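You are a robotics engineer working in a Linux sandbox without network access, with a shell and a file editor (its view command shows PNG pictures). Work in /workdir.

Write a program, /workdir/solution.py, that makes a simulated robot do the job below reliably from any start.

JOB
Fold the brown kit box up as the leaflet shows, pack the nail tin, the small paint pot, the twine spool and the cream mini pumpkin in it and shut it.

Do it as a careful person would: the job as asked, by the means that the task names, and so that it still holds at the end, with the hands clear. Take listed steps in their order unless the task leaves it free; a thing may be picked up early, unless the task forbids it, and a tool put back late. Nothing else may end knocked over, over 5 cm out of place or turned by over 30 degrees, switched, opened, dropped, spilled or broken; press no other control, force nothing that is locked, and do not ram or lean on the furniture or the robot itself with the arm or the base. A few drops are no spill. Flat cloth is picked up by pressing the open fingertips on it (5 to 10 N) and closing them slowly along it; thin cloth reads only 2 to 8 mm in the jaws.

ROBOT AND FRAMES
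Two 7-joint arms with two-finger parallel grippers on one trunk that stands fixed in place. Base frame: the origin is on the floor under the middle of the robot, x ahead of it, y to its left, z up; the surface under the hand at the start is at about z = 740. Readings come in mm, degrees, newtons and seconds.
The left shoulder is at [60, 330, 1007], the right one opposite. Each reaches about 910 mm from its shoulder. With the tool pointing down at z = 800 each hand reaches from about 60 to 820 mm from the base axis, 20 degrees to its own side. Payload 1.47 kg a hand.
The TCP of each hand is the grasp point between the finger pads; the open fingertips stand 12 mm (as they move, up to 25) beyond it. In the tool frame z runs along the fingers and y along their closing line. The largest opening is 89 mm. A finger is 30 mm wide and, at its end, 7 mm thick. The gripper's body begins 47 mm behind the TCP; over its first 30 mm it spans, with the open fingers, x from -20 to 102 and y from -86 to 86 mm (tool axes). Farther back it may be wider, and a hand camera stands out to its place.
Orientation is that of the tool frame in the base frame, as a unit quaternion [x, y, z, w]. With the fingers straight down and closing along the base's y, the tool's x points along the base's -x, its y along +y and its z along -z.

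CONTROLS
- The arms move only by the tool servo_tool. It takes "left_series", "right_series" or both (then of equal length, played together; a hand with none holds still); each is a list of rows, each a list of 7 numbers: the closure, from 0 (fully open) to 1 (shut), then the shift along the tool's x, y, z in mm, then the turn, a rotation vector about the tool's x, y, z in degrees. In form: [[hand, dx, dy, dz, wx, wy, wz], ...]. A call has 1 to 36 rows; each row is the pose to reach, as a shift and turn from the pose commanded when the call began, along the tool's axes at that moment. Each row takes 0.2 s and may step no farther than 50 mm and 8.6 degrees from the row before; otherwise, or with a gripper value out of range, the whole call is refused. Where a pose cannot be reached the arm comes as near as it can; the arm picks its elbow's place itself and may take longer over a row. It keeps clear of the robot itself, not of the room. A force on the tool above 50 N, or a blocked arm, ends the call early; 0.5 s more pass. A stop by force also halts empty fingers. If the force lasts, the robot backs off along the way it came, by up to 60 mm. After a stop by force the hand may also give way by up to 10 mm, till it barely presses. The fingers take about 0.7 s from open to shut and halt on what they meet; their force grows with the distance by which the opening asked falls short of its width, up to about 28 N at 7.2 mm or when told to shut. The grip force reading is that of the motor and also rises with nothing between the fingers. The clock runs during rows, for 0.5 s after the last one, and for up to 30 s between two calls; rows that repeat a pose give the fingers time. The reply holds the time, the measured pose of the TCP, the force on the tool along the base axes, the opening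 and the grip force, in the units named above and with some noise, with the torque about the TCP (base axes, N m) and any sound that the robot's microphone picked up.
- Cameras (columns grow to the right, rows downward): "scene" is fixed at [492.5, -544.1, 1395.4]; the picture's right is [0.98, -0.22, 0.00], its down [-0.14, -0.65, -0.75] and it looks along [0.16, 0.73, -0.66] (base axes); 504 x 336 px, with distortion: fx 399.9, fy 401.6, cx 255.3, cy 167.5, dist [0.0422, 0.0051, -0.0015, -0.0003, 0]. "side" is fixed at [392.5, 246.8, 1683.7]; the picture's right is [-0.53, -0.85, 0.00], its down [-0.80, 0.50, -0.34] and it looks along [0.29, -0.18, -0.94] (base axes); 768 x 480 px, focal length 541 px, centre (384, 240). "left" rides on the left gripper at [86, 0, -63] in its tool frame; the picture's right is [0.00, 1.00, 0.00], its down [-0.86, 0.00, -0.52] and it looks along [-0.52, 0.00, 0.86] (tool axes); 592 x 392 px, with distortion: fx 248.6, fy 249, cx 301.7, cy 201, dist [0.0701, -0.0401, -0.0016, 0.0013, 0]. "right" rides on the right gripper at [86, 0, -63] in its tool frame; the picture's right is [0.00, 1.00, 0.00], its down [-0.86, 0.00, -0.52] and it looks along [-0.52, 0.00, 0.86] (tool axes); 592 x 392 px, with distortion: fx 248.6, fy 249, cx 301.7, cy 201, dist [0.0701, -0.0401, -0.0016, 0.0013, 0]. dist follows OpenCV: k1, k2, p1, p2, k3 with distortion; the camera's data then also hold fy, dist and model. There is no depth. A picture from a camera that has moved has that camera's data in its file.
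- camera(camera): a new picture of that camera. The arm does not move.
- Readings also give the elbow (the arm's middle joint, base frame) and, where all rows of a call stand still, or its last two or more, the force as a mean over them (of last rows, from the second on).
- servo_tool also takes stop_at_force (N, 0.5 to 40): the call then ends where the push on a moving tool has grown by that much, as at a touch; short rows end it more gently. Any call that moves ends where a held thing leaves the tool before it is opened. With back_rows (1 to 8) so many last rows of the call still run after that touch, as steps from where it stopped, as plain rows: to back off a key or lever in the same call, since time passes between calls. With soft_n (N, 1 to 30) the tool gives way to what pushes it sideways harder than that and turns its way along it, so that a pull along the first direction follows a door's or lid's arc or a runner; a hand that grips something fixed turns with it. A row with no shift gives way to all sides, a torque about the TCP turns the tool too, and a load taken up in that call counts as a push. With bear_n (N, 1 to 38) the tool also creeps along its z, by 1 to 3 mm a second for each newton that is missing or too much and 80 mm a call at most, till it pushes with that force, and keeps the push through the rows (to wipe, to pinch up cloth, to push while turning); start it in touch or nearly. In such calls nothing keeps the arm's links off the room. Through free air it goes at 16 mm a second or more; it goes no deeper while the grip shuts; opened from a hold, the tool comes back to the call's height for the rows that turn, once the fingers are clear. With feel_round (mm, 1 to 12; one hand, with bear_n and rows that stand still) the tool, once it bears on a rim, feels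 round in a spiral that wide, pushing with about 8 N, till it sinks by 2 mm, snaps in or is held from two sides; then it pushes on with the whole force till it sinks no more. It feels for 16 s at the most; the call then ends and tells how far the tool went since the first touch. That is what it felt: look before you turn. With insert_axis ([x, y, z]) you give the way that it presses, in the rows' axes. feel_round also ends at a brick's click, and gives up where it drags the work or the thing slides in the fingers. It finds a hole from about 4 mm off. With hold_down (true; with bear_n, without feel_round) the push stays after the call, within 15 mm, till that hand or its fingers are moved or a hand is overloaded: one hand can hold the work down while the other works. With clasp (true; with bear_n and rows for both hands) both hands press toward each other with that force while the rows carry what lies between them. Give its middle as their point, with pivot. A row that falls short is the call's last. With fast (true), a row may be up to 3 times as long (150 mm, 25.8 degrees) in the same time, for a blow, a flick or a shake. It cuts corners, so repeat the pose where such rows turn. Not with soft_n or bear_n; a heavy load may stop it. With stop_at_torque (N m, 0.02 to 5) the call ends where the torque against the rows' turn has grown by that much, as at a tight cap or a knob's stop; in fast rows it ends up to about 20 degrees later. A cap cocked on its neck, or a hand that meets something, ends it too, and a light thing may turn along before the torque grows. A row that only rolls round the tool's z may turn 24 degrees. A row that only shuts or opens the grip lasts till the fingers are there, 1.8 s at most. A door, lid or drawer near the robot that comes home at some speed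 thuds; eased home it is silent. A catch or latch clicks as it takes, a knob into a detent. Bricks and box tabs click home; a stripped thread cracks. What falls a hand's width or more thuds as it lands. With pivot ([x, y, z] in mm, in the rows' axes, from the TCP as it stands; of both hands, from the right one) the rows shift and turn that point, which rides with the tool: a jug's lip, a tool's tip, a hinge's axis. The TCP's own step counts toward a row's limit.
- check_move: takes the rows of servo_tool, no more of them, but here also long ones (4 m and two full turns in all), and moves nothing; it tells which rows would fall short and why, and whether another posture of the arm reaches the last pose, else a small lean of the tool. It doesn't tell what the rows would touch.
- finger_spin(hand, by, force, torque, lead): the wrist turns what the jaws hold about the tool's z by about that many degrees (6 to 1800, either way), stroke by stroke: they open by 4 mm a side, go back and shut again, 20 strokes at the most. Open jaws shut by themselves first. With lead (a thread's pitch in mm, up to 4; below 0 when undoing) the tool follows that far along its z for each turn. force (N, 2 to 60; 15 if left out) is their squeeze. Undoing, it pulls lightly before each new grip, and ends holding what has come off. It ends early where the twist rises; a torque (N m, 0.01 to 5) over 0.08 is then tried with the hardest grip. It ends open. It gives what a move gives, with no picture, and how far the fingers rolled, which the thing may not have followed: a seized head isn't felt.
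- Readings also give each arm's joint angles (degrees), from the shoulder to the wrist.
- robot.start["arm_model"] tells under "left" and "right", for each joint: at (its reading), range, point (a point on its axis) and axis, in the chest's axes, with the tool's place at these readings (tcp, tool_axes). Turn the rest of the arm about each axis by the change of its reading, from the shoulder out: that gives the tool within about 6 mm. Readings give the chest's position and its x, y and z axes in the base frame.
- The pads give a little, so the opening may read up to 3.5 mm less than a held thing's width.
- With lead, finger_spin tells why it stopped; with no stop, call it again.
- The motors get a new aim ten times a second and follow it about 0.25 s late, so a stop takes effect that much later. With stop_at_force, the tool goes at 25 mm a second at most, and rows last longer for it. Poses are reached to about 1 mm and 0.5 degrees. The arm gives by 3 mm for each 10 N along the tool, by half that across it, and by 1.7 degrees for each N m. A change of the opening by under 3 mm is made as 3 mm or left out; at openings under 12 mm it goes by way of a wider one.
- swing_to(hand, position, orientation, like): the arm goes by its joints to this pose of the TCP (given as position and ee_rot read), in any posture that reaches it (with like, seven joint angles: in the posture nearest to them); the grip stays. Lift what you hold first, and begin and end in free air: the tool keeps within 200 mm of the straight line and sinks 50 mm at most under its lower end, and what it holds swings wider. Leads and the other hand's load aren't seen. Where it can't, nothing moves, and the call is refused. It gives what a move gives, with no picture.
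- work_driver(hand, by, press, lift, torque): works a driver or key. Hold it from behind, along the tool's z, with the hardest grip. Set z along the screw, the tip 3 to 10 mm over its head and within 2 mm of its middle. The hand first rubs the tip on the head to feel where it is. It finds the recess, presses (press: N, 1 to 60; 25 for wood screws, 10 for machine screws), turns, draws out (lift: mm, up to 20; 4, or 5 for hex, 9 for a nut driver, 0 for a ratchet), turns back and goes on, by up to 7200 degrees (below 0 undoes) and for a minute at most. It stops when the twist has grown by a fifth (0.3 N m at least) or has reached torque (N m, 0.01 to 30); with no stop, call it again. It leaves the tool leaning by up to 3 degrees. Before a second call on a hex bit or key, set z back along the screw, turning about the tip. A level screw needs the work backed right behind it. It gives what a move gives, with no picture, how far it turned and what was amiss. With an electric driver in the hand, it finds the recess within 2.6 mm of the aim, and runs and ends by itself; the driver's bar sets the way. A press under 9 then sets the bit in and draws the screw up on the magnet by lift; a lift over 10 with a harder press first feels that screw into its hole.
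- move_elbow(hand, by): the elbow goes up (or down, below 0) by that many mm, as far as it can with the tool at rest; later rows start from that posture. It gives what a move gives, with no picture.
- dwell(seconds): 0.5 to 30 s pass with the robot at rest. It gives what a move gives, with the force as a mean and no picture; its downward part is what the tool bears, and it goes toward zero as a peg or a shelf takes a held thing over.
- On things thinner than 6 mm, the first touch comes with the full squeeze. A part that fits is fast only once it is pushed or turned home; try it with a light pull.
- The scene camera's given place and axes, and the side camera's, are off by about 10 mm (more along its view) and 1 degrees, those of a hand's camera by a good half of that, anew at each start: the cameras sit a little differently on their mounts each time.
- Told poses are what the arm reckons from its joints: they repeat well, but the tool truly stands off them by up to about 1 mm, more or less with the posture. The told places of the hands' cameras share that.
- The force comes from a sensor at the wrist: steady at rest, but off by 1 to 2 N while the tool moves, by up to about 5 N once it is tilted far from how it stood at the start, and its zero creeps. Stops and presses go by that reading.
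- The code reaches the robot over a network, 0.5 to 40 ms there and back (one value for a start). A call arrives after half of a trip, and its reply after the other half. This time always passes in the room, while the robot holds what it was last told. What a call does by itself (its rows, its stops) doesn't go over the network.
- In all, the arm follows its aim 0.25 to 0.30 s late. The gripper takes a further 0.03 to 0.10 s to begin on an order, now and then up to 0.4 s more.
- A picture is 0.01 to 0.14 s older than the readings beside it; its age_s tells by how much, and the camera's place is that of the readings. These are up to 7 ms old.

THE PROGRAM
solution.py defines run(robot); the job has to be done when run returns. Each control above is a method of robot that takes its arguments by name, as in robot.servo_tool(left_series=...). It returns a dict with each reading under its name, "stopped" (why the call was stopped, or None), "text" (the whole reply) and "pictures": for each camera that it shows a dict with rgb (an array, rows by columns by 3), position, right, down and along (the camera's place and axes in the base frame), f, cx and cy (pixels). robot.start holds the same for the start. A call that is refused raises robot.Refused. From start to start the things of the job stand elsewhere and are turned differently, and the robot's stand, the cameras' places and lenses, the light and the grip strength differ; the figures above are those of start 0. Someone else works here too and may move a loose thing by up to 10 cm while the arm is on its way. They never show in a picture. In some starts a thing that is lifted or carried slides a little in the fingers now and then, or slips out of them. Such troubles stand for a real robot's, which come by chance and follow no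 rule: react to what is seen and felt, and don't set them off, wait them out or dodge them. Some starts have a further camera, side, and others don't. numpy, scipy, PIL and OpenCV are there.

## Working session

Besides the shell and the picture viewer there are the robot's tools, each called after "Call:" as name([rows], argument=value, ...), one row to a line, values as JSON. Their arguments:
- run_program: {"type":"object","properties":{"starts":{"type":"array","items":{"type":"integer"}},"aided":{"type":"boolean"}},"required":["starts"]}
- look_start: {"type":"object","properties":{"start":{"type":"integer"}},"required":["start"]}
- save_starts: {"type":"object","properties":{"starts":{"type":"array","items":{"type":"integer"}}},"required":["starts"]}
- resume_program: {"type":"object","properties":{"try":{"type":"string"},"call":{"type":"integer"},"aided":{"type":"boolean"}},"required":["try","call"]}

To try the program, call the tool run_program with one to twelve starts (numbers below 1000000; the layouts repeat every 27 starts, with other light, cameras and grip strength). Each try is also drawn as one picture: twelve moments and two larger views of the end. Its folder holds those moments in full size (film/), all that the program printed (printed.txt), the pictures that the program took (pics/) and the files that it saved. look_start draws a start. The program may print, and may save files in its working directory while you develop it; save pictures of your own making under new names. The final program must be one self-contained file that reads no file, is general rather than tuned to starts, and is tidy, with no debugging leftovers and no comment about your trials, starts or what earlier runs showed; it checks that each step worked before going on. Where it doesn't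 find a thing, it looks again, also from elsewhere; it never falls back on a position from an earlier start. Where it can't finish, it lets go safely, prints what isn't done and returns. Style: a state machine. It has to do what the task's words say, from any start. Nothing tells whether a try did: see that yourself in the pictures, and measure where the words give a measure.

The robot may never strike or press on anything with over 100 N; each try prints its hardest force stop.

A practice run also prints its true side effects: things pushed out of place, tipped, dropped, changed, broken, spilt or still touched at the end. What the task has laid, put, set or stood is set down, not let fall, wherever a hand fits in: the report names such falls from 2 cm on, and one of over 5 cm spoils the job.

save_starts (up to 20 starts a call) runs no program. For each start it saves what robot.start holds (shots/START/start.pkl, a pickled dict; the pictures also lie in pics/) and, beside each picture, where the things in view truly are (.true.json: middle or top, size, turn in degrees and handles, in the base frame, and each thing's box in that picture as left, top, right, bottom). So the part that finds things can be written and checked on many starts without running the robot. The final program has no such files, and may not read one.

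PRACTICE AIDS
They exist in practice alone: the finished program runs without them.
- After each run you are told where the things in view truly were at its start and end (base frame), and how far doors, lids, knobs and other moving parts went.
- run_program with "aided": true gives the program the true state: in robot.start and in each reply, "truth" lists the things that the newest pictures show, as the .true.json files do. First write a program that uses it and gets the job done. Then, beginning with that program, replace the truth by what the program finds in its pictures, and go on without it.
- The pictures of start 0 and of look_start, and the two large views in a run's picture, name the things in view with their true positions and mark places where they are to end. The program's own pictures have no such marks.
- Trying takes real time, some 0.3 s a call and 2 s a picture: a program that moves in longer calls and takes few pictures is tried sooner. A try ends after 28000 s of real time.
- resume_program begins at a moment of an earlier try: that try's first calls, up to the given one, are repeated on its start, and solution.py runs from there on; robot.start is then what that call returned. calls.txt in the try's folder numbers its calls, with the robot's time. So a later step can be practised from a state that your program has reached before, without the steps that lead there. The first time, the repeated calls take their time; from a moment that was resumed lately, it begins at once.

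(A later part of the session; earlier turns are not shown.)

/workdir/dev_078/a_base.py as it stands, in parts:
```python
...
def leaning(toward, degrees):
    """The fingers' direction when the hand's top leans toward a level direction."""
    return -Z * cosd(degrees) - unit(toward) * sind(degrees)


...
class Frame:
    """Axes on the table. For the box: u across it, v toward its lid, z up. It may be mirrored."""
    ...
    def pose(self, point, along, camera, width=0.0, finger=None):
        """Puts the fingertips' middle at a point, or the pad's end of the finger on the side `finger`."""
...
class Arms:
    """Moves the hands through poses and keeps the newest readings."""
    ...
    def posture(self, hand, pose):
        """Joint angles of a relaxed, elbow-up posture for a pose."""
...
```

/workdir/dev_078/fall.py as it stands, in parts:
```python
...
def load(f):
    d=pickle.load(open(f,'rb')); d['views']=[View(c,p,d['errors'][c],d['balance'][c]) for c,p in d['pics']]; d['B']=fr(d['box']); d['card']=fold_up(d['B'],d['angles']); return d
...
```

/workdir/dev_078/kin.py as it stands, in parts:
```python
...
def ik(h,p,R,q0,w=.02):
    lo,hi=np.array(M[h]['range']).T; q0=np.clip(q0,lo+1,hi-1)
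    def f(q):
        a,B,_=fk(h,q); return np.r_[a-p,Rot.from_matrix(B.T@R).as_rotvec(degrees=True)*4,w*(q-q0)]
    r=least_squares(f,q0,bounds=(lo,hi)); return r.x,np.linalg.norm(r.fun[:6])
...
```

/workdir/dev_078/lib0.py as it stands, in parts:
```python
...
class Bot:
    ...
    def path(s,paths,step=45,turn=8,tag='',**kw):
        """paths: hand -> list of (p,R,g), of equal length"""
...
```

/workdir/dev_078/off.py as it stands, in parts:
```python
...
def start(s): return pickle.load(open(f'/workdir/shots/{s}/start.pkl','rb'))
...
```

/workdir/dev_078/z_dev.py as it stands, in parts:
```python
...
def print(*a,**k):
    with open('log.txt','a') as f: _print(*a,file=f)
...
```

Call:
resume_program(try="078_start105", call=163)

```text
start 105: the program ran to its end; ended at 272 s after 0 calls; force stops 0; side effects: kit box front is still touched; kit box inner is still touched; picture: runs/083_start105/film.png
truly, at the start (base frame, mm): brown kit box middle [615.0, 147.0, 741.0], turned -178.0 degrees; nail tin middle [812.0, 201.0, 753.0], turned -84.0 degrees; brown kit box inside top [615.0, 145.0, 743.0], turned -178.0 degrees; small paint pot middle [793.0, -8.0, 757.0], turned 178.0 degrees; twine spool middle [828.0, -145.0, 757.0], turned -32.0 degrees; cream mini pumpkin middle [827.0, -230.0, 758.0], turned -163.0 degrees; napkin holder middle [630.0, -605.0, 774.0], turned -90.0 degrees; brown kit box right side middle [504.0, 144.0, 741.0], turned to 0.0 degrees (shut 90.0, open 0.0); brown kit box right front ear middle [501.0, 251.0, 741.0], turned to -0.0 degrees (shut 90.0, open 0.0); brown kit box right back ear middle [507.0, 38.0, 741.0], turned to 0.0 degrees (shut 90.0, open 0.0); brown kit box front wall middle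 [612.0, 252.0, 741.0], turned to -0.0 degrees (shut 90.0, open 0.0); brown kit box wall top middle [611.0, 280.0, 741.0], turned to -0.0 degrees (shut 90.0, open 0.0); brown kit box inner wall middle [611.0, 307.0, 741.0], turned to 0.0 degrees (shut 90.0, open 0.0); brown kit box back wall middle [618.0, 41.0, 741.0], turned to -0.0 degrees (shut 90.0, open 0.0); brown kit box right lid wing middle [520.0, -65.0, 741.0], turned to 0.0 degrees (shut 90.0, open 0.0); brown kit box left side middle [725.0, 150.0, 741.0], turned to 0.0 degrees (shut 90.0, open 0.0)
truly, at the end (base frame, mm): brown kit box middle [498.0, 72.0, 742.0], turned -179.0 degrees; nail tin middle [812.0, 201.0, 753.0], turned -84.0 degrees; brown kit box inside top [498.0, 70.0, 743.0], turned -179.0 degrees; small paint pot middle [793.0, -8.0, 757.0], turned 178.0 degrees; twine spool middle [828.0, -145.0, 757.0], turned -32.0 degrees; cream mini pumpkin middle [827.0, -230.0, 758.0], turned -163.0 degrees; brown kit box inner wall middle [496.0, 147.0, 768.0], turned to 111.3 degrees (shut 90.0, open 0.0); brown kit box front wall middle [496.0, 153.0, 766.0], turned to 90.1 degrees (shut 90.0, open 0.0); brown kit box wall top middle [496.0, 150.0, 791.0], turned to 68.7 degrees (shut 90.0, open 0.0); brown kit box left front ear middle [553.0, 151.0, 765.0], turned to 89.6 degrees (shut 90.0, open 0.0); brown kit box right front ear middle [439.0, 149.0, 765.0], turned to 89.6 degrees (shut 90.0, open 0.0); brown kit box left side middle [583.0, 73.0, 766.0], turned to 91.7 degrees (shut 90.0, open 0.0); brown kit box right side middle [412.0, 70.0, 766.0], turned to 91.7 degrees (shut 90.0, open 0.0); brown kit box left back ear middle [560.0, -15.0, 765.0], turned to 68.6 degrees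 (shut 90.0, open 0.0); brown kit box right back ear middle [439.0, -17.0, 765.0], turned to 70.8 degrees (shut 90.0, open 0.0); brown kit box back wall middle [500.0, -34.0, 742.0], turned to -0.0 degrees (shut 90.0, open 0.0)
truly, parts that move: brown kit box right side turns from 90 (shut) to 0 (open) degrees: 0 at the start, 0 to 135.4 on the way, 91.7 at the end; brown kit box right front ear turns from 90 (shut) to 0 (open) degrees: -0 at the start, -2.1 to 145.4 on the way, 89.6 at the end; brown kit box right back ear turns from 90 (shut) to 0 (open) degrees: 0 at the start, -2.1 to 146.6 on the way, 70.8 at the end; brown kit box front wall turns from 90 (shut) to 0 (open) degrees: -0 at the start, -0 to 90.1 on the way, 90.1 at the end; brown kit box wall top turns from 90 (shut) to 0 (open) degrees: -0 at the start, -0 to 70 on the way, 68.7 at the end; brown kit box inner wall turns from 90 (shut) to 0 (open) degrees: 0 at the start, 0 to 111.3 on the way, 111.3 at the end; brown kit box back wall turns from 90 (shut) to 0 (open) degrees: -0 at the start, -0.1 to 1.4 on the way, -0 at the end; brown kit box right lid wing turns from 90 (shut) to 0 (open) degrees: 0 at the start, 0 to 0 on the way, 0 at the end
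time: 271.8
right_position: [426.3, 31.9, 972.0]
right_ee_rot: [0.858, -0.343, 0.143, -0.355]
right_force: [0.8, 0.1, -0.1]
right_ft_torque: [-0.03, 0.09, 0.05]
right_gripper_width: 88.8
right_gripper_force: 0.1
right_joint angles: [44.9, -8.5, 5.2, 147.1, 31.0, -4.1, 62.2]
right_elbow: [62.1, -321.0, 1304.8]
```

```bash
cd /workdir && grep -h "out of reach\|short by" runs/0[5-7]*/log.txt | cut -c1-220 | sed 's/^!! [0-9]* //' | sed 's/:[0-9]* / /' | awk '{print $1}' | sort | uniq -c; grep "short by" runs/0[5-7]*/log.txt | cut -c1-260 | tail -12; grep -n "fold_ear" runs/077_start93/moves.txt | sed 's/F\[[^]]*\]//g' | cut -c1-200 | sed -n 1,40p | grep -n "" | sed -n 14,34p | cut -d: -f3- ; cat dev/kin.py
```

```text
      2 !!
     19 Trouble
      2 dropping
      3 far_side
      1 fold_ear
      2 fold_lid_part
      7 place
      1 raise_lid
      6 recover
      2 rise
      1 roll_in
      6 tuck_ear
      2 tuck_wings
      1 withdraw
runs/064_start60/log.txt:!! 639 dropping:1672 right hand out of reach, approached as far as the arm can: row 4 (row 4: the arm is stretched; short by 17.0 mm and 1.0 degrees)
runs/066_start33/log.txt:!! 570 recover:1488 left hand out of reach, approached as far as the arm can: row 9 (row 9: joint 1 at its end (1 is at the shoulder); short by 41.0 mm and 7.0 degrees)
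runs/066_start33/log.txt:!! 571 recover:1488 left hand out of reach, approached as far as the arm can: row 1 (row 1: joint 1 at its end (1 is at the shoulder); short by 31.0 mm and 5.0 degrees)
runs/066_start33/log.txt:!! 572 recover:1488 left hand out of reach, approached as far as the arm can: row 1 (row 1: joint 1 at its end (1 is at the shoulder); short by 40.0 mm and 5.0 degrees)
runs/066_start35/log.txt:!! 538 recover:1488 left hand out of reach, approached as far as the arm can: row 6 (row 6: the arm would meet the other arm; short by 28.0 mm and 2.0 degrees)
runs/066_start35/log.txt:!! 539 recover:1488 left hand out of reach, approached as far as the arm can: row 1 (row 1: the arm would meet the other arm; short by 31.0 mm and 1.0 degrees)
runs/066_start35/log.txt:!! 540 recover:1488 left hand out of reach, approached as far as the arm can: row 1 (row 1: the arm would meet the other arm; short by 34.0 mm and 1.0 degrees)
runs/067_start33/log.txt:!! 694 dropping:1775 right hand out of reach, approached as far as the arm can: row 4 (row 4: the arm is stretched; short by 41.0 mm and 4.0 degrees)
runs/067_start35/log.txt:!! 1076 tuck_wings:1526 left hand out of reach, approached as far as the arm can: row 4 (row 4: joint 1 at its end (1 is at the shoulder); short by 15.0 mm and 2.0 degrees)
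runs/067_start35/log.txt:!! 1078 withdraw:1577 left hand out of reach, approached as far as the arm can: row 2 (row 2: joint 1 at its end (1 is at the shoulder); short by 20.0 mm and 0.0 degrees)
runs/067_start35/log.txt:!! 1124 raise_lid:1476 right hand out of reach, approached as far as the arm can: row 9 (row 9: the arm would meet the other arm; short by 30.0 mm and 3.0 degrees) / stopped in row 9 (left hand): the force on the tool passed its limit 
runs/077_start93/log.txt:!! 185 fold_ear:1022 left hand out of reach, approached as far as the arm can: row 1 (row 1: joint 1 at its end (1 is at the shoulder); short by 10.0 mm and 5.0 degrees)
75 fold_ear:1025 servo 138.7 |F [ 47.4 -84.8  25.8]  w2.7 q[ -5  25  27 118 -16  42  26] |L [12.6 46.   3. ]  w0.0 q[ 141  -73 -109  118  -71   36   66]
76 fold_ear:1025 servo 141.1 |F [ 64.7 -46.2  25.5]  w2.7 q[  9  29  16 110 -10  44  87] |L [12.6 45.7  3.1]  w0.0 q[ 141  -73 -110  118  -71   36   66]
77 fold_ear:1027 dwell 144.6 |F [ 64.9 -45.9  25.5]  w2.7 q[  9  29  16 110 -10  44  87] |L [12.6 45.8  3.1]  w0.0 q[ 141  -73 -110  118  -71   36   66]
78 fold_ear:1028 servo 147.3 |F [ 58.6 -79.3  38.9]  w3.3 q[-2 42 26 88 -9 74 26] |L [12.9 46.2  3.1]  w0.0 q[ 141  -73 -110  118  -71   36   67]
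79 fold_ear:1029 servo 148.2 |F [ 59.2 -78.9  39.1]  w30.0 q[-2 42 26 88 -9 75 26] |L [12.9 46.2  3.1]  w0.0 q[ 141  -73 -110  118  -71   36   67]
91 fold_ear:1022 servo 162.6 |F [ 14.5 -48.6   3.5]  w0.0 q[-20  27  39 132  37  22 -20] |L [-102.5  118.7   91. ]  w33.9 q[125 -20 -82 141 -43  42 164]
92 fold_ear:1023 servo 164.2 |F [ 14.5 -48.6   3.5]  w0.0 q[-20  27  39 132  37  22 -20] |L [-91.3 118.3  26.3]  w33.9 q[ 155  -20 -116  140  -50   31  168]
93 fold_ear:1024 servo 165.3 |F [ 14.5 -48.6   3.5]  w0.0 q[-20  27  39 132  37  22 -20] |L [-91.3 118.2  26.4]  w3.3 q[ 155  -20 -116  141  -50   31  168]
94 fold_ear:1025 servo 168.7 |F [ 14.5 -48.6   3.5]  w0.0 q[-20  27  39 132  37  22 -20] |L [-48.   83.3  28. ]  w3.3 q[ 156  -46 -111  121  -57   55   83]
95 fold_ear:1025 servo 171.0 |F [ 14.6 -48.6   3.5]  w0.0 q[-20  27  39 132  37  22 -20] |L [-64.5  46.2  27.3]  w2.7 q[ 159  -54 -106  117  -64   62   28]
96 fold_ear:1027 dwell 174.5 |F [ 14.7 -48.7   3.5]  w0.0 q[-20  27  39 132  37  22 -20] |L [-64.5  46.   27.3]  w2.7 q[ 159  -54 -106  117  -64   62   28]
97 fold_ear:1028 servo 177.1 |F [ 14.8 -48.8   3.5]  w0.0 q[-20  27  39 132  37  22 -20] |L [-51.1  78.2  33. ]  w3.3 q[ 155  -41 -110  126  -65   50   85]
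98 fold_ear:1029 servo 178.2 |F [ 14.8 -48.8   3.5]  w0.0 q[-20  27  39 132  37  22 -20] |L [-51.4  77.3  33.8]  w30.0 q[ 155  -40 -110  127  -65   49   86]
100 fold_ear:1022 servo 184.1 |F [ 14.8 -48.8   3.5]  w0.0 q[-20  27  39 132  37  22 -20] |L [107.6 114.1  86. ]  w32.7 q[ 174  -72 -107   55  -50  100  -38]
101 fold_ear:1022 servo 185.0 |F [ 14.8 -48.8   3.5]  w0.0 q[-20  27  39 132  37  22 -20] |L [111.2 116.2  85.3]  w32.7 q[175 -81 -90  50 -67 109 -37]
102 fold_ear:1023 servo 186.7 |F [ 14.8 -48.8   3.5]  w0.0 q[-20  27  39 132  37  22 -20] |L [ 88.2 114.5  24.6]  w32.7 q[168 -86 -91  64 -69 102 -32]
103 fold_ear:1024 servo 187.9 |F [ 14.6 -48.6   3.5]  w0.0 q[-20  27  39 132  37  22 -20] |L [ 90.1 116.1  23.3]  w3.3 q[168 -86 -91  64 -69 102 -32]
104 fold_ear:1025 servo 191.4 |F [ 14.1 -48.7   3.5]  w0.0 q[-20  27  38 132  37  22 -20] |L [47.1 81.  24. ]  w3.3 q[157 -79 -95  98 -79  85  72]
105 fold_ear:1025 servo 193.8 |F [ 14.2 -50.5   3.5]  w0.0 q[-20  27  38 132  37  22 -20] |L [67.6 46.5 23.6]  w3.3 q[166 -78 -98  87 -77  84 131]
106 fold_ear:1027 dwell 197.3 |F [ 14.3 -50.7   3.5]  w0.0 q[-20  27  38 132  37  22 -20] |L [67.7 46.2 23.6]  w3.3 q[166 -78 -98  87 -77  84 132]
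107 fold_ear:1028 servo 200.2 |F [ 13.7 -50.8   3.5]  w0.0 q[-20  26  38 132  37  22 -20] |L [56.4 75.3 35.3]  w3.3 q[170 -83 -94  69 -64  99  64]
import pickle, numpy as np
from scipy.spatial.transform import Rotation as Rot
from scipy.optimize import least_squares
M=pickle.load(open('/workdir/shots/15/start.pkl','rb'))['arm_model']
def fk(h,q):
    m=M[h]; R=np.eye(3); t=np.zeros(3); pts=[]
    for a,p,ax,qq in zip(m['at'],m['point'],m['axis'],q):
        p=np.array(p); pts.append(R@p+t)
        r=Rot.from_rotvec(np.array(ax)*np.radians(qq-a)).as_matrix()
        t=t+R@(p-r@p); R=R@r
    o=np.array([0,0,1007.1])
    return R@np.array(m['tcp'])+t+o, R@np.array(m['tool_axes']).T, np.array(pts)+o
def ik(h,p,R,q0,w=.02):
    lo,hi=np.array(M[h]['range']).T; q0=np.clip(q0,lo+1,hi-1)
    def f(q):
        a,B,_=fk(h,q); return np.r_[a-p,Rot.from_matrix(B.T@R).as_rotvec(degrees=True)*4,w*(q-q0)]
    r=least_squares(f,q0,bounds=(lo,hi)); return r.x,np.linalg.norm(r.fun[:6])
if __name__=='__main__':
    np.set_printoptions(precision=1,suppress=True)
    for x in (360,460,560,660,740):
        for cam in ([1,0,0],[0,1,0],[0,-1,0]):
            z=np.array([0,0,-1.]); R=np.column_stack([cam,np.cross(z,cam),z])
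            print(x,cam,*ik('right',np.array([x,-330,780.]),R,np.array([0,10,0,100,0,70,-90*cam[1]])))
```

```bash
cd /workdir && cat > /tmp/flip.py <<'E'
import re,glob,sys,collections,numpy as np
born=collections.Counter(); N=0; ext=collections.defaultdict(list)
for f in sorted(glob.glob('runs/*/moves.txt')):
    run=f.split('/')[1]
    if not any(run.startswith(p) for p in sys.argv[1:]): continue
    N+=1; prev={}
    for l in open(f):
        w=l.split(); qs=re.findall(r'q\[([^]]*)\]',l)
        for n,q in zip('FL',qs):
            q=np.array(q.split(),int); bad=abs(q[0])>115 or abs(q[2])>85
            if bad and n in prev and not prev[n][0]: print(run,w[0],w[1],w[2],n,prev[n][1],'->',q)
            if not bad and n in prev and prev[n][0]: print('      healed',w[0],w[1],w[2],n,prev[n][1],'->',q)
            prev[n]=(bad,q)
print(N)
E
python3 /tmp/flip.py 073 077 | head -90
```

```text
073_start76 41 near_side:969 servo F [-19 -22  60 159   6  11 126] -> [-106  -21  135  143   -5   -2  128]
      healed 44 rise:824 servo F [-85 -19 119 150  -4  -3 132] -> [-46 -14  78 150  -7   9 130]
073_start76 62 far_side:1000 servo L [105  28 -53 141 -27   6 175] -> [ 151   13 -121  136   14   52  111]
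      healed 112 fold_ear:1022 servo L [141  23 -95 143  25  33 116] -> [112  24 -65 142  32  22 111]
073_start76 222 fold_lid_part:1231 servo L [  57  -49  -48  178   23   -1 -156] -> [  92  -45  -87  175    7  -24 -154]
      healed 224 fold_lid_part:1233 servo L [  92  -45  -87  175    7  -24 -154] -> [ 66  10 -56 131  46  62 -91]
073_start76 240 fold_lid_part:1230 servo L [ 76  21 -84 110  43  75 -22] -> [ 89  14 -94 122  49  71 -28]
      healed 241 fold_lid_part:1231 servo L [ 89  14 -94 122  49  71 -28] -> [ 73  18 -75 126  58  65 -35]
073_start76 245 fold_lid_part:1238 servo L [ 90  76 -69 100  22  73  16] -> [ 94  38 -86 121  37  63 -10]
      healed 248 look:891 servo L [ 94  38 -86 120  37  63 -10] -> [ 80  28 -74 111  52  68 -15]
073_start76 259 park:835 servo L [ 90  37 -85 113  48  42 -15] -> [ 113   38 -124  134   33   72  -28]
073_start76 274 rise:824 servo F [-57  64  83 132 -51  32 -34] -> [-58  64  87 132 -50  35 -34]
      healed 277 pick:1417 swing L [ 113   38 -124  134   33   72  -28] -> [22 55  0 45  0 50  0]
      healed 294 pick:1417 swing F [-112   38  123  134  -33   73   28] -> [ 3 53  2 47 -2 51  1]
073_start76 344 tuck_wings:1571 servo F [-63 -10  76 145  64  50  55] -> [-40 -48  98 124  -2  64 132]
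      healed 355 tuck_flap:1592 servo F [-53 -39 101 144   0  20 137] -> [-38 -36  83 143  -3  31 132]
073_start77 56 near_side:969 servo F [-10 -38  65 164  39  19 108] -> [-83 -20 122 152  16  -4 115]
      healed 59 rise:824 servo F [-59 -19 104 158  20  -3 116] -> [-26 -24  68 157  21  12 113]
073_start77 69 far_side:991 servo L [-28   5  47 122  20  49   8] -> [-39 -23  89 136  22  36 120]
      healed 77 far_side:1000 servo L [-46 -41 118 146  39   8 132] -> [-21 -26  54 144  26  55 105]
073_start77 125 fold_ear:1022 servo L [-20 -32  74 150  35  36 115] -> [-46 -24 102 150  36  21 114]
      healed 167 hold_sides:1075 servo L [ -64   53   90  140   66   25 -136] -> [ -55   64   76  138   64   21 -149]
073_start77 184 rise:824 servo L [ -56   64   77  138   64   21 -149] -> [ -64   53   90  141   66   25 -137]
      healed 185 inner_wall:1116 swing L [ -64   53   90  141   66   25 -137] -> [ 32 -19  24 156  21  -3  81]
073_start77 251 fold_lid_part:1230 servo L [ 73  16 -78 110  38  73 -18] -> [ 87   2 -88 124  40  64 -22]
      healed 271 pick:1417 swing L [127 -64 -79 110 -86  77  62] -> [ 28  58 -13  44  15  43  -5]
073_start77 355 tuck_wings:1571 servo F [ -9  -3  23 146  56  44  59] -> [-39 -48  97 124  -1  64 131]
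      healed 366 tuck_flap:1592 servo F [-53 -38 101 145  -2  20 138] -> [-38 -35  82 143  -4  31 133]
073_start78 30 near_side:969 servo F [-19 -21  59 158   1  12 131] -> [-106  -21  135  142   -8   -1  132]
      healed 33 rise:824 servo F [-87 -19 118 150 -14  -2 141] -> [-46 -12  76 149 -16  11 138]
073_start78 50 far_side:1000 servo L [106  28 -53 141 -27   6 175] -> [ 152   13 -121  136   14   51  111]
073_start78 76 rise:824 servo F [-43   9  66 148 -40  20  59] -> [-85  16 111 146 -38  34  56]
      healed 77 fold_ear:1021 servo F [-85  16 111 146 -38  34  56] -> [-32  53  66  88 -40  81 -44]
073_start78 88 look:891 servo F [-27  40  58  94 -27  78  38] -> [-71  29  86 121 -12  52  21]
      healed 93 hold_down:844 servo F [-71  29  86 121 -12  52  21] -> [-66  36  83 132 -10  35  22]
      healed 98 fold_ear:1022 servo L [142  22 -97 143  24  33 116] -> [112  22 -64 143  31  22 111]
073_start78 117 look:891 servo F [-64  35  82 132 -10  35  21] -> [-72  28  87 122 -11  52  21]
      healed 128 front_wall:1058 servo F [-106   48   90  148  -14   42    0] -> [-84  51  66 150 -20  23   0]
073_start78 132 front_wall:1062 servo F [-88  48  82 147 -15  31   6] -> [-99  49  91 145 -13  41   6]
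      healed 151 inner_wall:1107 servo F [-72  29  87 122 -12  52  21] -> [-76  53  68 133 -17  34   2]
073_start78 226 fold_lid_part:1230 servo L [ 73  17 -78 110  39  73 -19] -> [ 97   8 -99 123  43  67 -23]
      healed 246 pick:1417 swing L [127 -63 -79 110 -86  76  62] -> [24 54  0 45  0 53  0]
073_start78 328 tuck_wings:1571 servo F [ -6  -2  19 146  56  44  58] -> [-38 -47  97 125  -2  63 132]
      healed 339 tuck_flap:1592 servo F [-53 -39 101 145  -2  19 138] -> [-37 -35  82 144  -4  30 133]
073_start79 42 near_side:969 servo F [-10 -38  66 163  35  19 114] -> [-59 -55 104 142  89  29  68]
      healed 45 rise:824 servo F [-48 -54 101 149  87  27  73] -> [-38 -55  84 151  71  34  82]
073_start79 58 far_side:994 servo L [  5  21  43 132 -46  32 174] -> [121  27 -61 147 -20   7 175]
      healed 112 fold_ear:1024 servo L [137  44 -82 146  64  38  94] -> [107  31 -64 130  42  42  20]
073_start79 115 fold_ear:1027 servo L [ 99  26 -51 128  30  39 -30] -> [118  29 -68 137  38  29  21]
      healed 118 fold_ear:1021 servo L [133  28 -86 136  32  37  25] -> [ 58  39 -41  89  32  75 -75]
073_start79 129 look:891 servo L [ 74  42 -57  89  40  83   9] -> [112  13 -97 126  40  56  -6]
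      healed 134 hold_down:844 servo L [112  13 -97 126  40  56  -6] -> [101  17 -69 128  63  46 -10]
073_start79 145 look:891 servo L [100  18 -67 128  64  45 -12] -> [ 117   11 -100  127   38   55   -5]
      healed 152 hold_sides:1075 servo L [ -63   40   86  139   77   36 -142] -> [ -50   51   70  136   76   33 -156]
073_start79 169 rise:824 servo L [ -50   51   70  136   76   33 -155] -> [ -63   39   86  139   77   38 -142]
      healed 170 inner_wall:1116 swing L [ -63   39   86  139   77   38 -142] -> [ 32 -18  23 156  20  -4  81]
073_start79 341 tuck_wings:1571 servo F [ -4  -3  17 146  56  44  59] -> [-38 -47  97 125  -3  63 132]
      healed 352 tuck_flap:1592 servo F [-53 -38 101 145  -3  19 138] -> [-37 -35  82 144  -4  30 132]
073_start80 41 near_side:969 servo F [-10 -36  64 164  35  18 110] -> [-86 -19 123 151  10  -4 119]
      healed 44 rise:824 servo F [-62 -19 105 158  14  -4 120] -> [-27 -24  69 157  21  11 113]
073_start80 58 far_side:994 servo L [ 23  18  25 131 -33  30 168] -> [118  26 -59 146 -22   8 176]
      healed 113 fold_ear:1024 servo L [136  46 -82 144  65  42  93] -> [108  33 -64 129  43  43  20]
073_start80 116 fold_ear:1027 servo L [101  27 -52 127  32  39 -31] -> [117  32 -68 135  41  32  18]
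      healed 119 fold_ear:1021 servo L [130  29 -84 134  34  40  22] -> [ 58  41 -41  87  32  76 -75]
073_start80 130 look:891 servo L [ 73  44 -57  88  40  84   9] -> [114   9 -96 126  35  54  -3]
      healed 135 hold_down:844 servo L [114   9 -96 126  35  54  -3] -> [ 98  16 -65 128  62  45 -10]
073_start80 146 look:891 servo L [ 97  16 -64 128  63  44 -12] -> [116  10 -98 126  36  54  -4]
      healed 153 hold_sides:1075 servo L [ -63   62   90  141   52   20 -128] -> [ -57   72   78  139   49   16 -139]
073_start80 170 rise:824 servo L [ -58   72   78  139   48   16 -138] -> [ -64   62   91  141   52   19 -127]
      healed 171 inner_wall:1116 swing L [ -64   62   91  141   52   19 -127] -> [ 33 -18  23 155  26  -4  75]
073_start81 28 near_side:969 servo F [-15 -20  52 160  -2   9 128] -> [-110  -20  136  144  -14   -4  133]
      healed 31 rise:824 servo F [-88 -18 119 151 -13  -5 136] -> [-43 -12  73 151 -12   8 131]
073_start81 55 look:891 servo L [112 -25 -75 134 -30  57 146] -> [123 -56 -86 118 -48  62  62]
      healed 139 hold_sides:1075 swing L [123 -55 -84 112 -42  66  51] -> [ -54   46   80  130   66   34 -135]
073_start81 329 tuck_wings:1571 servo F [ -1  -3  14 146  56  43  59] -> [-39 -47  98 124  -3  63 132]
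      healed 340 tuck_flap:1592 servo F [-53 -39 101 145   0  20 137] -> [-38 -36  83 143  -3  31 132]
073_start82 29 near_side:969 servo F [-25 -27  82 149   8  21 144] -> [-81 -29 127 137   7   7 137]
      healed 33 look:891 servo F [-46 -23  94 142   2  18 142] -> [-23   6  46 123  19  43  17]
073_start82 45 far_side:994 servo L [  9   8  27 146 -30  20 152] -> [132  27 -67 161  30  -3 130]
      healed 102 fold_ear:1024 servo L [138  43 -91 156  69  39  79] -> [111  25 -75 142  40  37  11]
073_start82 105 fold_ear:1027 servo L [105  16 -63 142  26  32 -35] -> [124  24 -81 148  41  26   8]
      healed 108 fold_ear:1021 servo L [ 142   29 -103  147   37   38   10] -> [ 57  34 -46  99  30  72 -84]
073_start82 119 look:891 servo L [ 76  37 -63 102  36  78   0] -> [ 114   15 -110  129   39   61  -18]
      healed 125 press:802 servo L [116   6 -93 136  52  44 -16] -> [ 82  28 -58 134  82  50 -39]
073_start82 137 rise:824 servo L [ 80  31 -57 134  86  51 -42] -> [109   8 -86 136  56  45 -18]
      healed 144 hold_sides:1075 swing L [ 114   19 -113  125   40   68  -18] -> [ -17    6   17  139   82   81 -144]
073_start82 213 fold_lid_part:1231 servo L [  53  -50  -50  179   18    2 -154] -> [  88  -46  -86  176    8  -22 -157]
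      healed 215 fold_lid_part:1233 servo L [  88  -46  -86  176    8  -22 -157] -> [ 66  10 -59 131  46  63 -93]
073_start82 226 look_at_lid:1155 servo L [  45   34  -53   94   54   83 -102] -> [ 76  22 -86 110  44  77 -24]
      healed 232 fold_lid_part:1231 servo L [ 88  14 -95 122  49  72 -29] -> [ 73  19 -76 127  58  66 -36]Traceback (most recent call last):
  File "/tmp/flip.py", line 11, in <module>
    if bad and n in prev and not prev[n][0]: print(run,w[0],w[1],w[2],n,prev[n][1],'->',q)
                                             ~~~~~^^^^^^^^^^^^^^^^^^^^^^^^^^^^^^^^^^^^^^^^
BrokenPipeError: [Errno 32] Broken pipe
```

```bash
cd /workdir && cat > /tmp/flip.py <<'E'
import re,glob,sys,collections,numpy as np
N=0; ext=collections.defaultdict(dict)
for f in sorted(glob.glob('runs/*/moves.txt')):
    run=f.split('/')[1]
    if not any(run.startswith(p) for p in sys.argv[1:]): continue
    N+=1; prev={}
    for l in open(f):
        w=l.split(); qs=re.findall(r'q\[([^]]*)\]',l)
        for n,q in zip('FL',qs):
            q=np.array(q.split(),int)
            if n in prev and np.abs(q-prev[n]).max()>1:
                k=(w[1].split(':')[0],n); ext[k][run]=max(ext[k].get(run,(0,)),(abs(q[0]),w[0],tuple(q.tolist())))
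            prev[n]=q
print(N)
for k,v in ext.items():
    a=np.array([x[0] for x in v.values()])
    if a.max()>140:
        r=max(v,key=v.get); print(k,len(a),'>140:',(a>140).sum(),'>160:',(a>160).sum(),'>170:',(a>170).sum(),r,v[r][1:])
E
python3 /tmp/flip.py 073 077 072 071 070; python3 -c "
import pickle
m=pickle.load(open('shots/15/start.pkl','rb'))['arm_model']
print(m['left']['range'],m['right']['range'])"
```

```text
28
('press', 'L') 28 >140: 27 >160: 22 >170: 0 077_start90 ('84', (169, -34, -133, 132, 14, 8, 14))
('rise', 'F') 28 >140: 1 >160: 0 >170: 0 077_start90 ('244', (160, -39, -129, 92, -19, 83, 34))
('rise', 'L') 28 >140: 27 >160: 5 >170: 3 077_start90 ('54', (172, 37, -108, 144, 15, 35, 142))
('look', 'L') 28 >140: 23 >160: 0 >170: 0 073_start79 ('68', (151, 6, -131, 130, 29, 50, 9))
('hold_down', 'L') 28 >140: 23 >160: 0 >170: 0 073_start76 ('74', (160, -24, -127, 120, 13, 30, 18))
('far_side', 'L') 28 >140: 23 >160: 12 >170: 0 077_start88 ('47', (163, 27, -129, 146, 26, 54, 105))
('fold_ear', 'L') 28 >140: 26 >160: 4 >170: 4 073_start81 ('110', (176, -58, -122, 86, -50, 66, 118))
('hold_front', 'F') 28 >140: 1 >160: 0 >170: 0 077_start90 ('193', (154, -37, -129, 114, -22, 64, 37))
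('slide_box', 'F') 28 >140: 1 >160: 1 >170: 0 077_start90 ('213', (162, -47, -134, 95, -25, 73, 36))
('fold_lid_part', 'L') 28 >140: 4 >160: 4 >170: 4 073_start77 ('254', (175, -61, -122, 95, -74, 112, 74))
('looking_down', 'F') 27 >140: 1 >160: 0 >170: 0 077_start90 ('251', (142, -12, -123, 115, -32, 35, 38))
('looking_down', 'L') 27 >140: 1 >160: 1 >170: 0 072_start41 ('279', (167, 65, -129, 170, 52, 44, -7))
('withdraw', 'L') 10 >140: 1 >160: 0 >170: 0 077_start90 ('52', (146, 26, -80, 149, -6, 15, 165))
('recover', 'L') 12 >140: 1 >160: 0 >170: 0 077_start90 ('55', (152, 7, -131, 132, 32, 47, 7))
[[-175.0, 175.0], [-116.0, 118.0], [-175.0, 175.0], [-3.0, 181.0], [-175.0, 175.0], [-95.0, 178.0], [-175.0, 175.0]] [[-175.0, 175.0], [-116.0, 118.0], [-175.0, 175.0], [-3.0, 181.0], [-175.0, 175.0], [-95.0, 178.0], [-175.0, 175.0]]
```

```bash
cd /workdir && for r in 073_start77 073_start76; do echo $r; grep "fold_lid_part\|look_at_lid" runs/$r/moves.txt | tail -12 | sed 's/|F.*|L/|L/; s/ F\[[^]]*\]//' | cut -c1-130; done; echo; for d in runs/077_start8* runs/077_start9[0-3]; do grep -A2 "inner_wall:.* swing" $d/moves.txt | head -3 | sed 's/.*|L.*q/q/' | tr '\n' ' '; echo; done
```

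```text
073_start77
241 fold_lid_part:1232 servo 381.1 |L [101.8 208.7  94.6] w3.2 q[ 20  61 -37  59  65 109 -53]
242 fold_lid_part:1233 servo 384.8 |L [ 73.  202.8 103.1] w3.2 q[  56   20  -45  122   65   42 -144]
243 fold_lid_part:1233 servo 385.7 |L [ 69.1 204.9 101.3] w3.2 q[  55   16  -42  127   75   36 -163]
244 fold_lid_part:1236 dwell 389.2 |L [ 69.3 204.5 101.4] w3.2 q[  55   16  -42  127   75   36 -163]
245 fold_lid_part:1238 servo 392.2 |L [ 92.9 225.  168.8] w50.0 q[ 44  32 -49  93  52  81 -98]
246 look_at_lid:1155 servo 394.9 |L [ 40.2 299.8 229. ] w88.6 q[ 73  16 -78 110  38  73 -18]
251 fold_lid_part:1230 servo 397.5 |L [  0.3 283.4 200.4] w88.6 q[ 87   2 -88 124  40  64 -22]
252 fold_lid_part:1231 servo 399.6 |L [  0.3 260.1 123.1] w3.2 q[ 112  -18 -107  130   23   44  -12]
253 fold_lid_part:1232 servo 400.4 |L [  0.3 260.1 123.1] w3.2 q[ 112  -18 -107  130   23   44  -12]
254 fold_lid_part:1233 servo 404.5 |L [  1.4 270.1  25.3] w3.2 q[ 175  -61 -122   95  -74  112   74]
255 fold_lid_part:1236 dwell 408.0 |L [  1.2 270.1  25. ] w3.2 q[ 175  -61 -122   95  -74  112   74]
256 fold_lid_part:1238 servo 410.9 |L [ -0.3 271.2 130.3] w50.4 q[125 -68 -81 116 -68  93  63]
073_start76
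230 fold_lid_part:1232 servo 375.3 |L [101.9 209.5  94.1] w3.1 q[ 21  61 -39  60  67 110 -55]
231 fold_lid_part:1233 servo 379.1 |L [ 73.3 204.1 103.2] w3.1 q[  58   21  -49  122   68   44 -146]
232 fold_lid_part:1233 servo 380.0 |L [ 69.5 205.1 100.4] w3.1 q[  57   17  -46  127   77   38 -165]
233 fold_lid_part:1236 dwell 383.5 |L [ 69.6 205.  100.3] w3.1 q[  57   17  -46  127   77   38 -165]
234 fold_lid_part:1238 servo 386.4 |L [ 92.9 227.5 168.4] w49.7 q[  45   33  -51   93   54   82 -100]
235 look_at_lid:1155 servo 389.2 |L [ 40.3 299.9 230. ] w88.9 q[ 76  21 -84 110  43  75 -22]
240 fold_lid_part:1230 servo 392.0 |L [  0.5 282.7 205.4] w88.9 q[ 89  14 -94 122  49  71 -28]
241 fold_lid_part:1231 servo 394.1 |L [  0.1 257.9 127.2] w2.8 q[ 73  18 -75 126  58  65 -35]
242 fold_lid_part:1232 servo 394.8 |L [  0.2 257.9 127.2] w2.8 q[ 73  18 -75 126  58  65 -35]
243 fold_lid_part:1233 servo 398.9 |L [ -0.1 269.4  25.5] w2.8 q[ 90  76 -69 100  22  73  16]
244 fold_lid_part:1236 dwell 402.5 |L [ -0.4 269.4  25.1] w2.8 q[ 90  76 -69 100  22  73  16]
245 fold_lid_part:1238 servo 405.4 |L [  1.  270.7 131.4] w50.4 q[ 94  38 -86 121  37  63 -10]

q[ 28 -17  27 155  22  -4  80] q[ 28   3  30 157  24 -26  77] q[ 46  28  23 131  46 -32  56] 
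q[ 34 -20  21 157  29  -3  73] q[ 56   0  -3 161  12 -26  85] q[ 60  23   3 139  28 -29  77] 
q[ 38 -18  17 156  24  -4  75] q[ 52   1   1 160  12 -26  84] q[ 62  24   2 137  28 -28  77] 
q[ 28 -18  28 155  20  -3  82] q[ 20   3  40 157  28 -27  74] q[ 41  30  30 130  51 -35  50] 
q[ 29 -18  27 156  24  -4  79] q[ 30   2  28 158  24 -25  77] q[ 45  28  24 131  49 -32  54] 
q[ 37 -10  14 148  32  -4  64] q[ 77   7 -35 152 -12 -24 102] q[ 74  29 -24 132  -8 -23 110] 
q[ 36 -11  15 150  32  -4  65] q[ 67   5 -24 154  -6 -24  96] q[ 72  28 -21 133  -2 -23 105] 
```

```bash
cd /workdir && cat > /tmp/q2.py <<'E'
import sys; sys.path.insert(0,'dev')
from kin import *
exec(open('dev/a_base.py').read())
np.set_printoptions(precision=0,suppress=True)
A=Arms.__new__(Arms)
for x0 in (445,495):
  B=Frame(x0,68,0,-1)
  for sh,lean in (((-20,110,156),45),((-20,110,65),45),((-20,110,156),15),((-20,110,65),15),((-20,110,156),0),((-20,110,65),0),((-20,70,40),30),((-20,70,40),20),((0,0,15),45)):
    p=B.pose(np.array([-40,-82,59])+sh,leaning((-.7,.7,0),lean),U+V)
    q0=np.array(A.posture('right',p)); q,e=ik('right',p.position,p.axes,q0)
    print(x0,sh,lean,q,round(e,1))
E
python3 /tmp/q2.py; grep -h "survey1" runs/07[37]*/log.txt | sed 's/.*edge//' | awk '{print $1}' | sort -n | tr '\n' ' '
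```

```text
445 (-20, 110, 156) 45 [ 36. -17.  13. 156.  -4.  -4.  99.] 0.0
445 (-20, 110, 65) 45 [ 54.   2.   0. 159.  16. -26.  82.] 0.0
445 (-20, 110, 156) 15 [ 49.  -7.   0. 128.  -2.  45.  95.] 0.0
445 (-20, 110, 65) 15 [ 49.   1.  -0. 135.  -2.  29.  96.] 0.0
445 (-20, 110, 156) 0 [ 49.   4.   0. 110.  -0.  66.  94.] 0.0
445 (-20, 110, 65) 0 [ 49.   9.  -0. 119.  -0.  52.  94.] 0.0
445 (-20, 70, 40) 30 [ 64.   6. -15. 143. -24.   1. 118.] 0.0
445 (-20, 70, 40) 20 [ 54.   7.  -2. 135.  -7.  18. 103.] 0.0
445 (0, 0, 15) 45 [ 76.  25. -16. 137.  15. -26.  93.] 0.0
495 (-20, 110, 156) 45 [ 47. -10.  -2. 150.   1.  -5.  89.] 0.0
495 (-20, 110, 65) 45 [ 44.   6.   0. 152.  -2. -24.  91.] 0.0
495 (-20, 110, 156) 15 [ 45.  -1.   0. 121.   0.  45.  89.] 0.0
495 (-20, 110, 65) 15 [ 45.   7.   0. 128.   0.  30.  89.] 0.0
495 (-20, 110, 156) 0 [ 45.  10.   0. 102.  -0.  67.  90.] 0.0
495 (-20, 110, 65) 0 [ 45.  15.  -0. 111.  -0.  54.  90.] 0.0
495 (-20, 70, 40) 30 [ 53.  11.  -6. 137.  -5.   2.  98.] 0.0
495 (-20, 70, 40) 20 [ 49.  12.  -1. 128.  -2.  20.  95.] 0.0
495 (0, 0, 15) 45 [ 63.  28. -10. 131.   8. -23.  93.] 0.0
389.6 393.5 394.0 394.3 394.4 394.5 394.5 394.6 394.6 394.7 394.8 395.1 395.4 395.4 395.7 395.9 444.3 444.5 445.1 445.4 445.5 445.8 
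```

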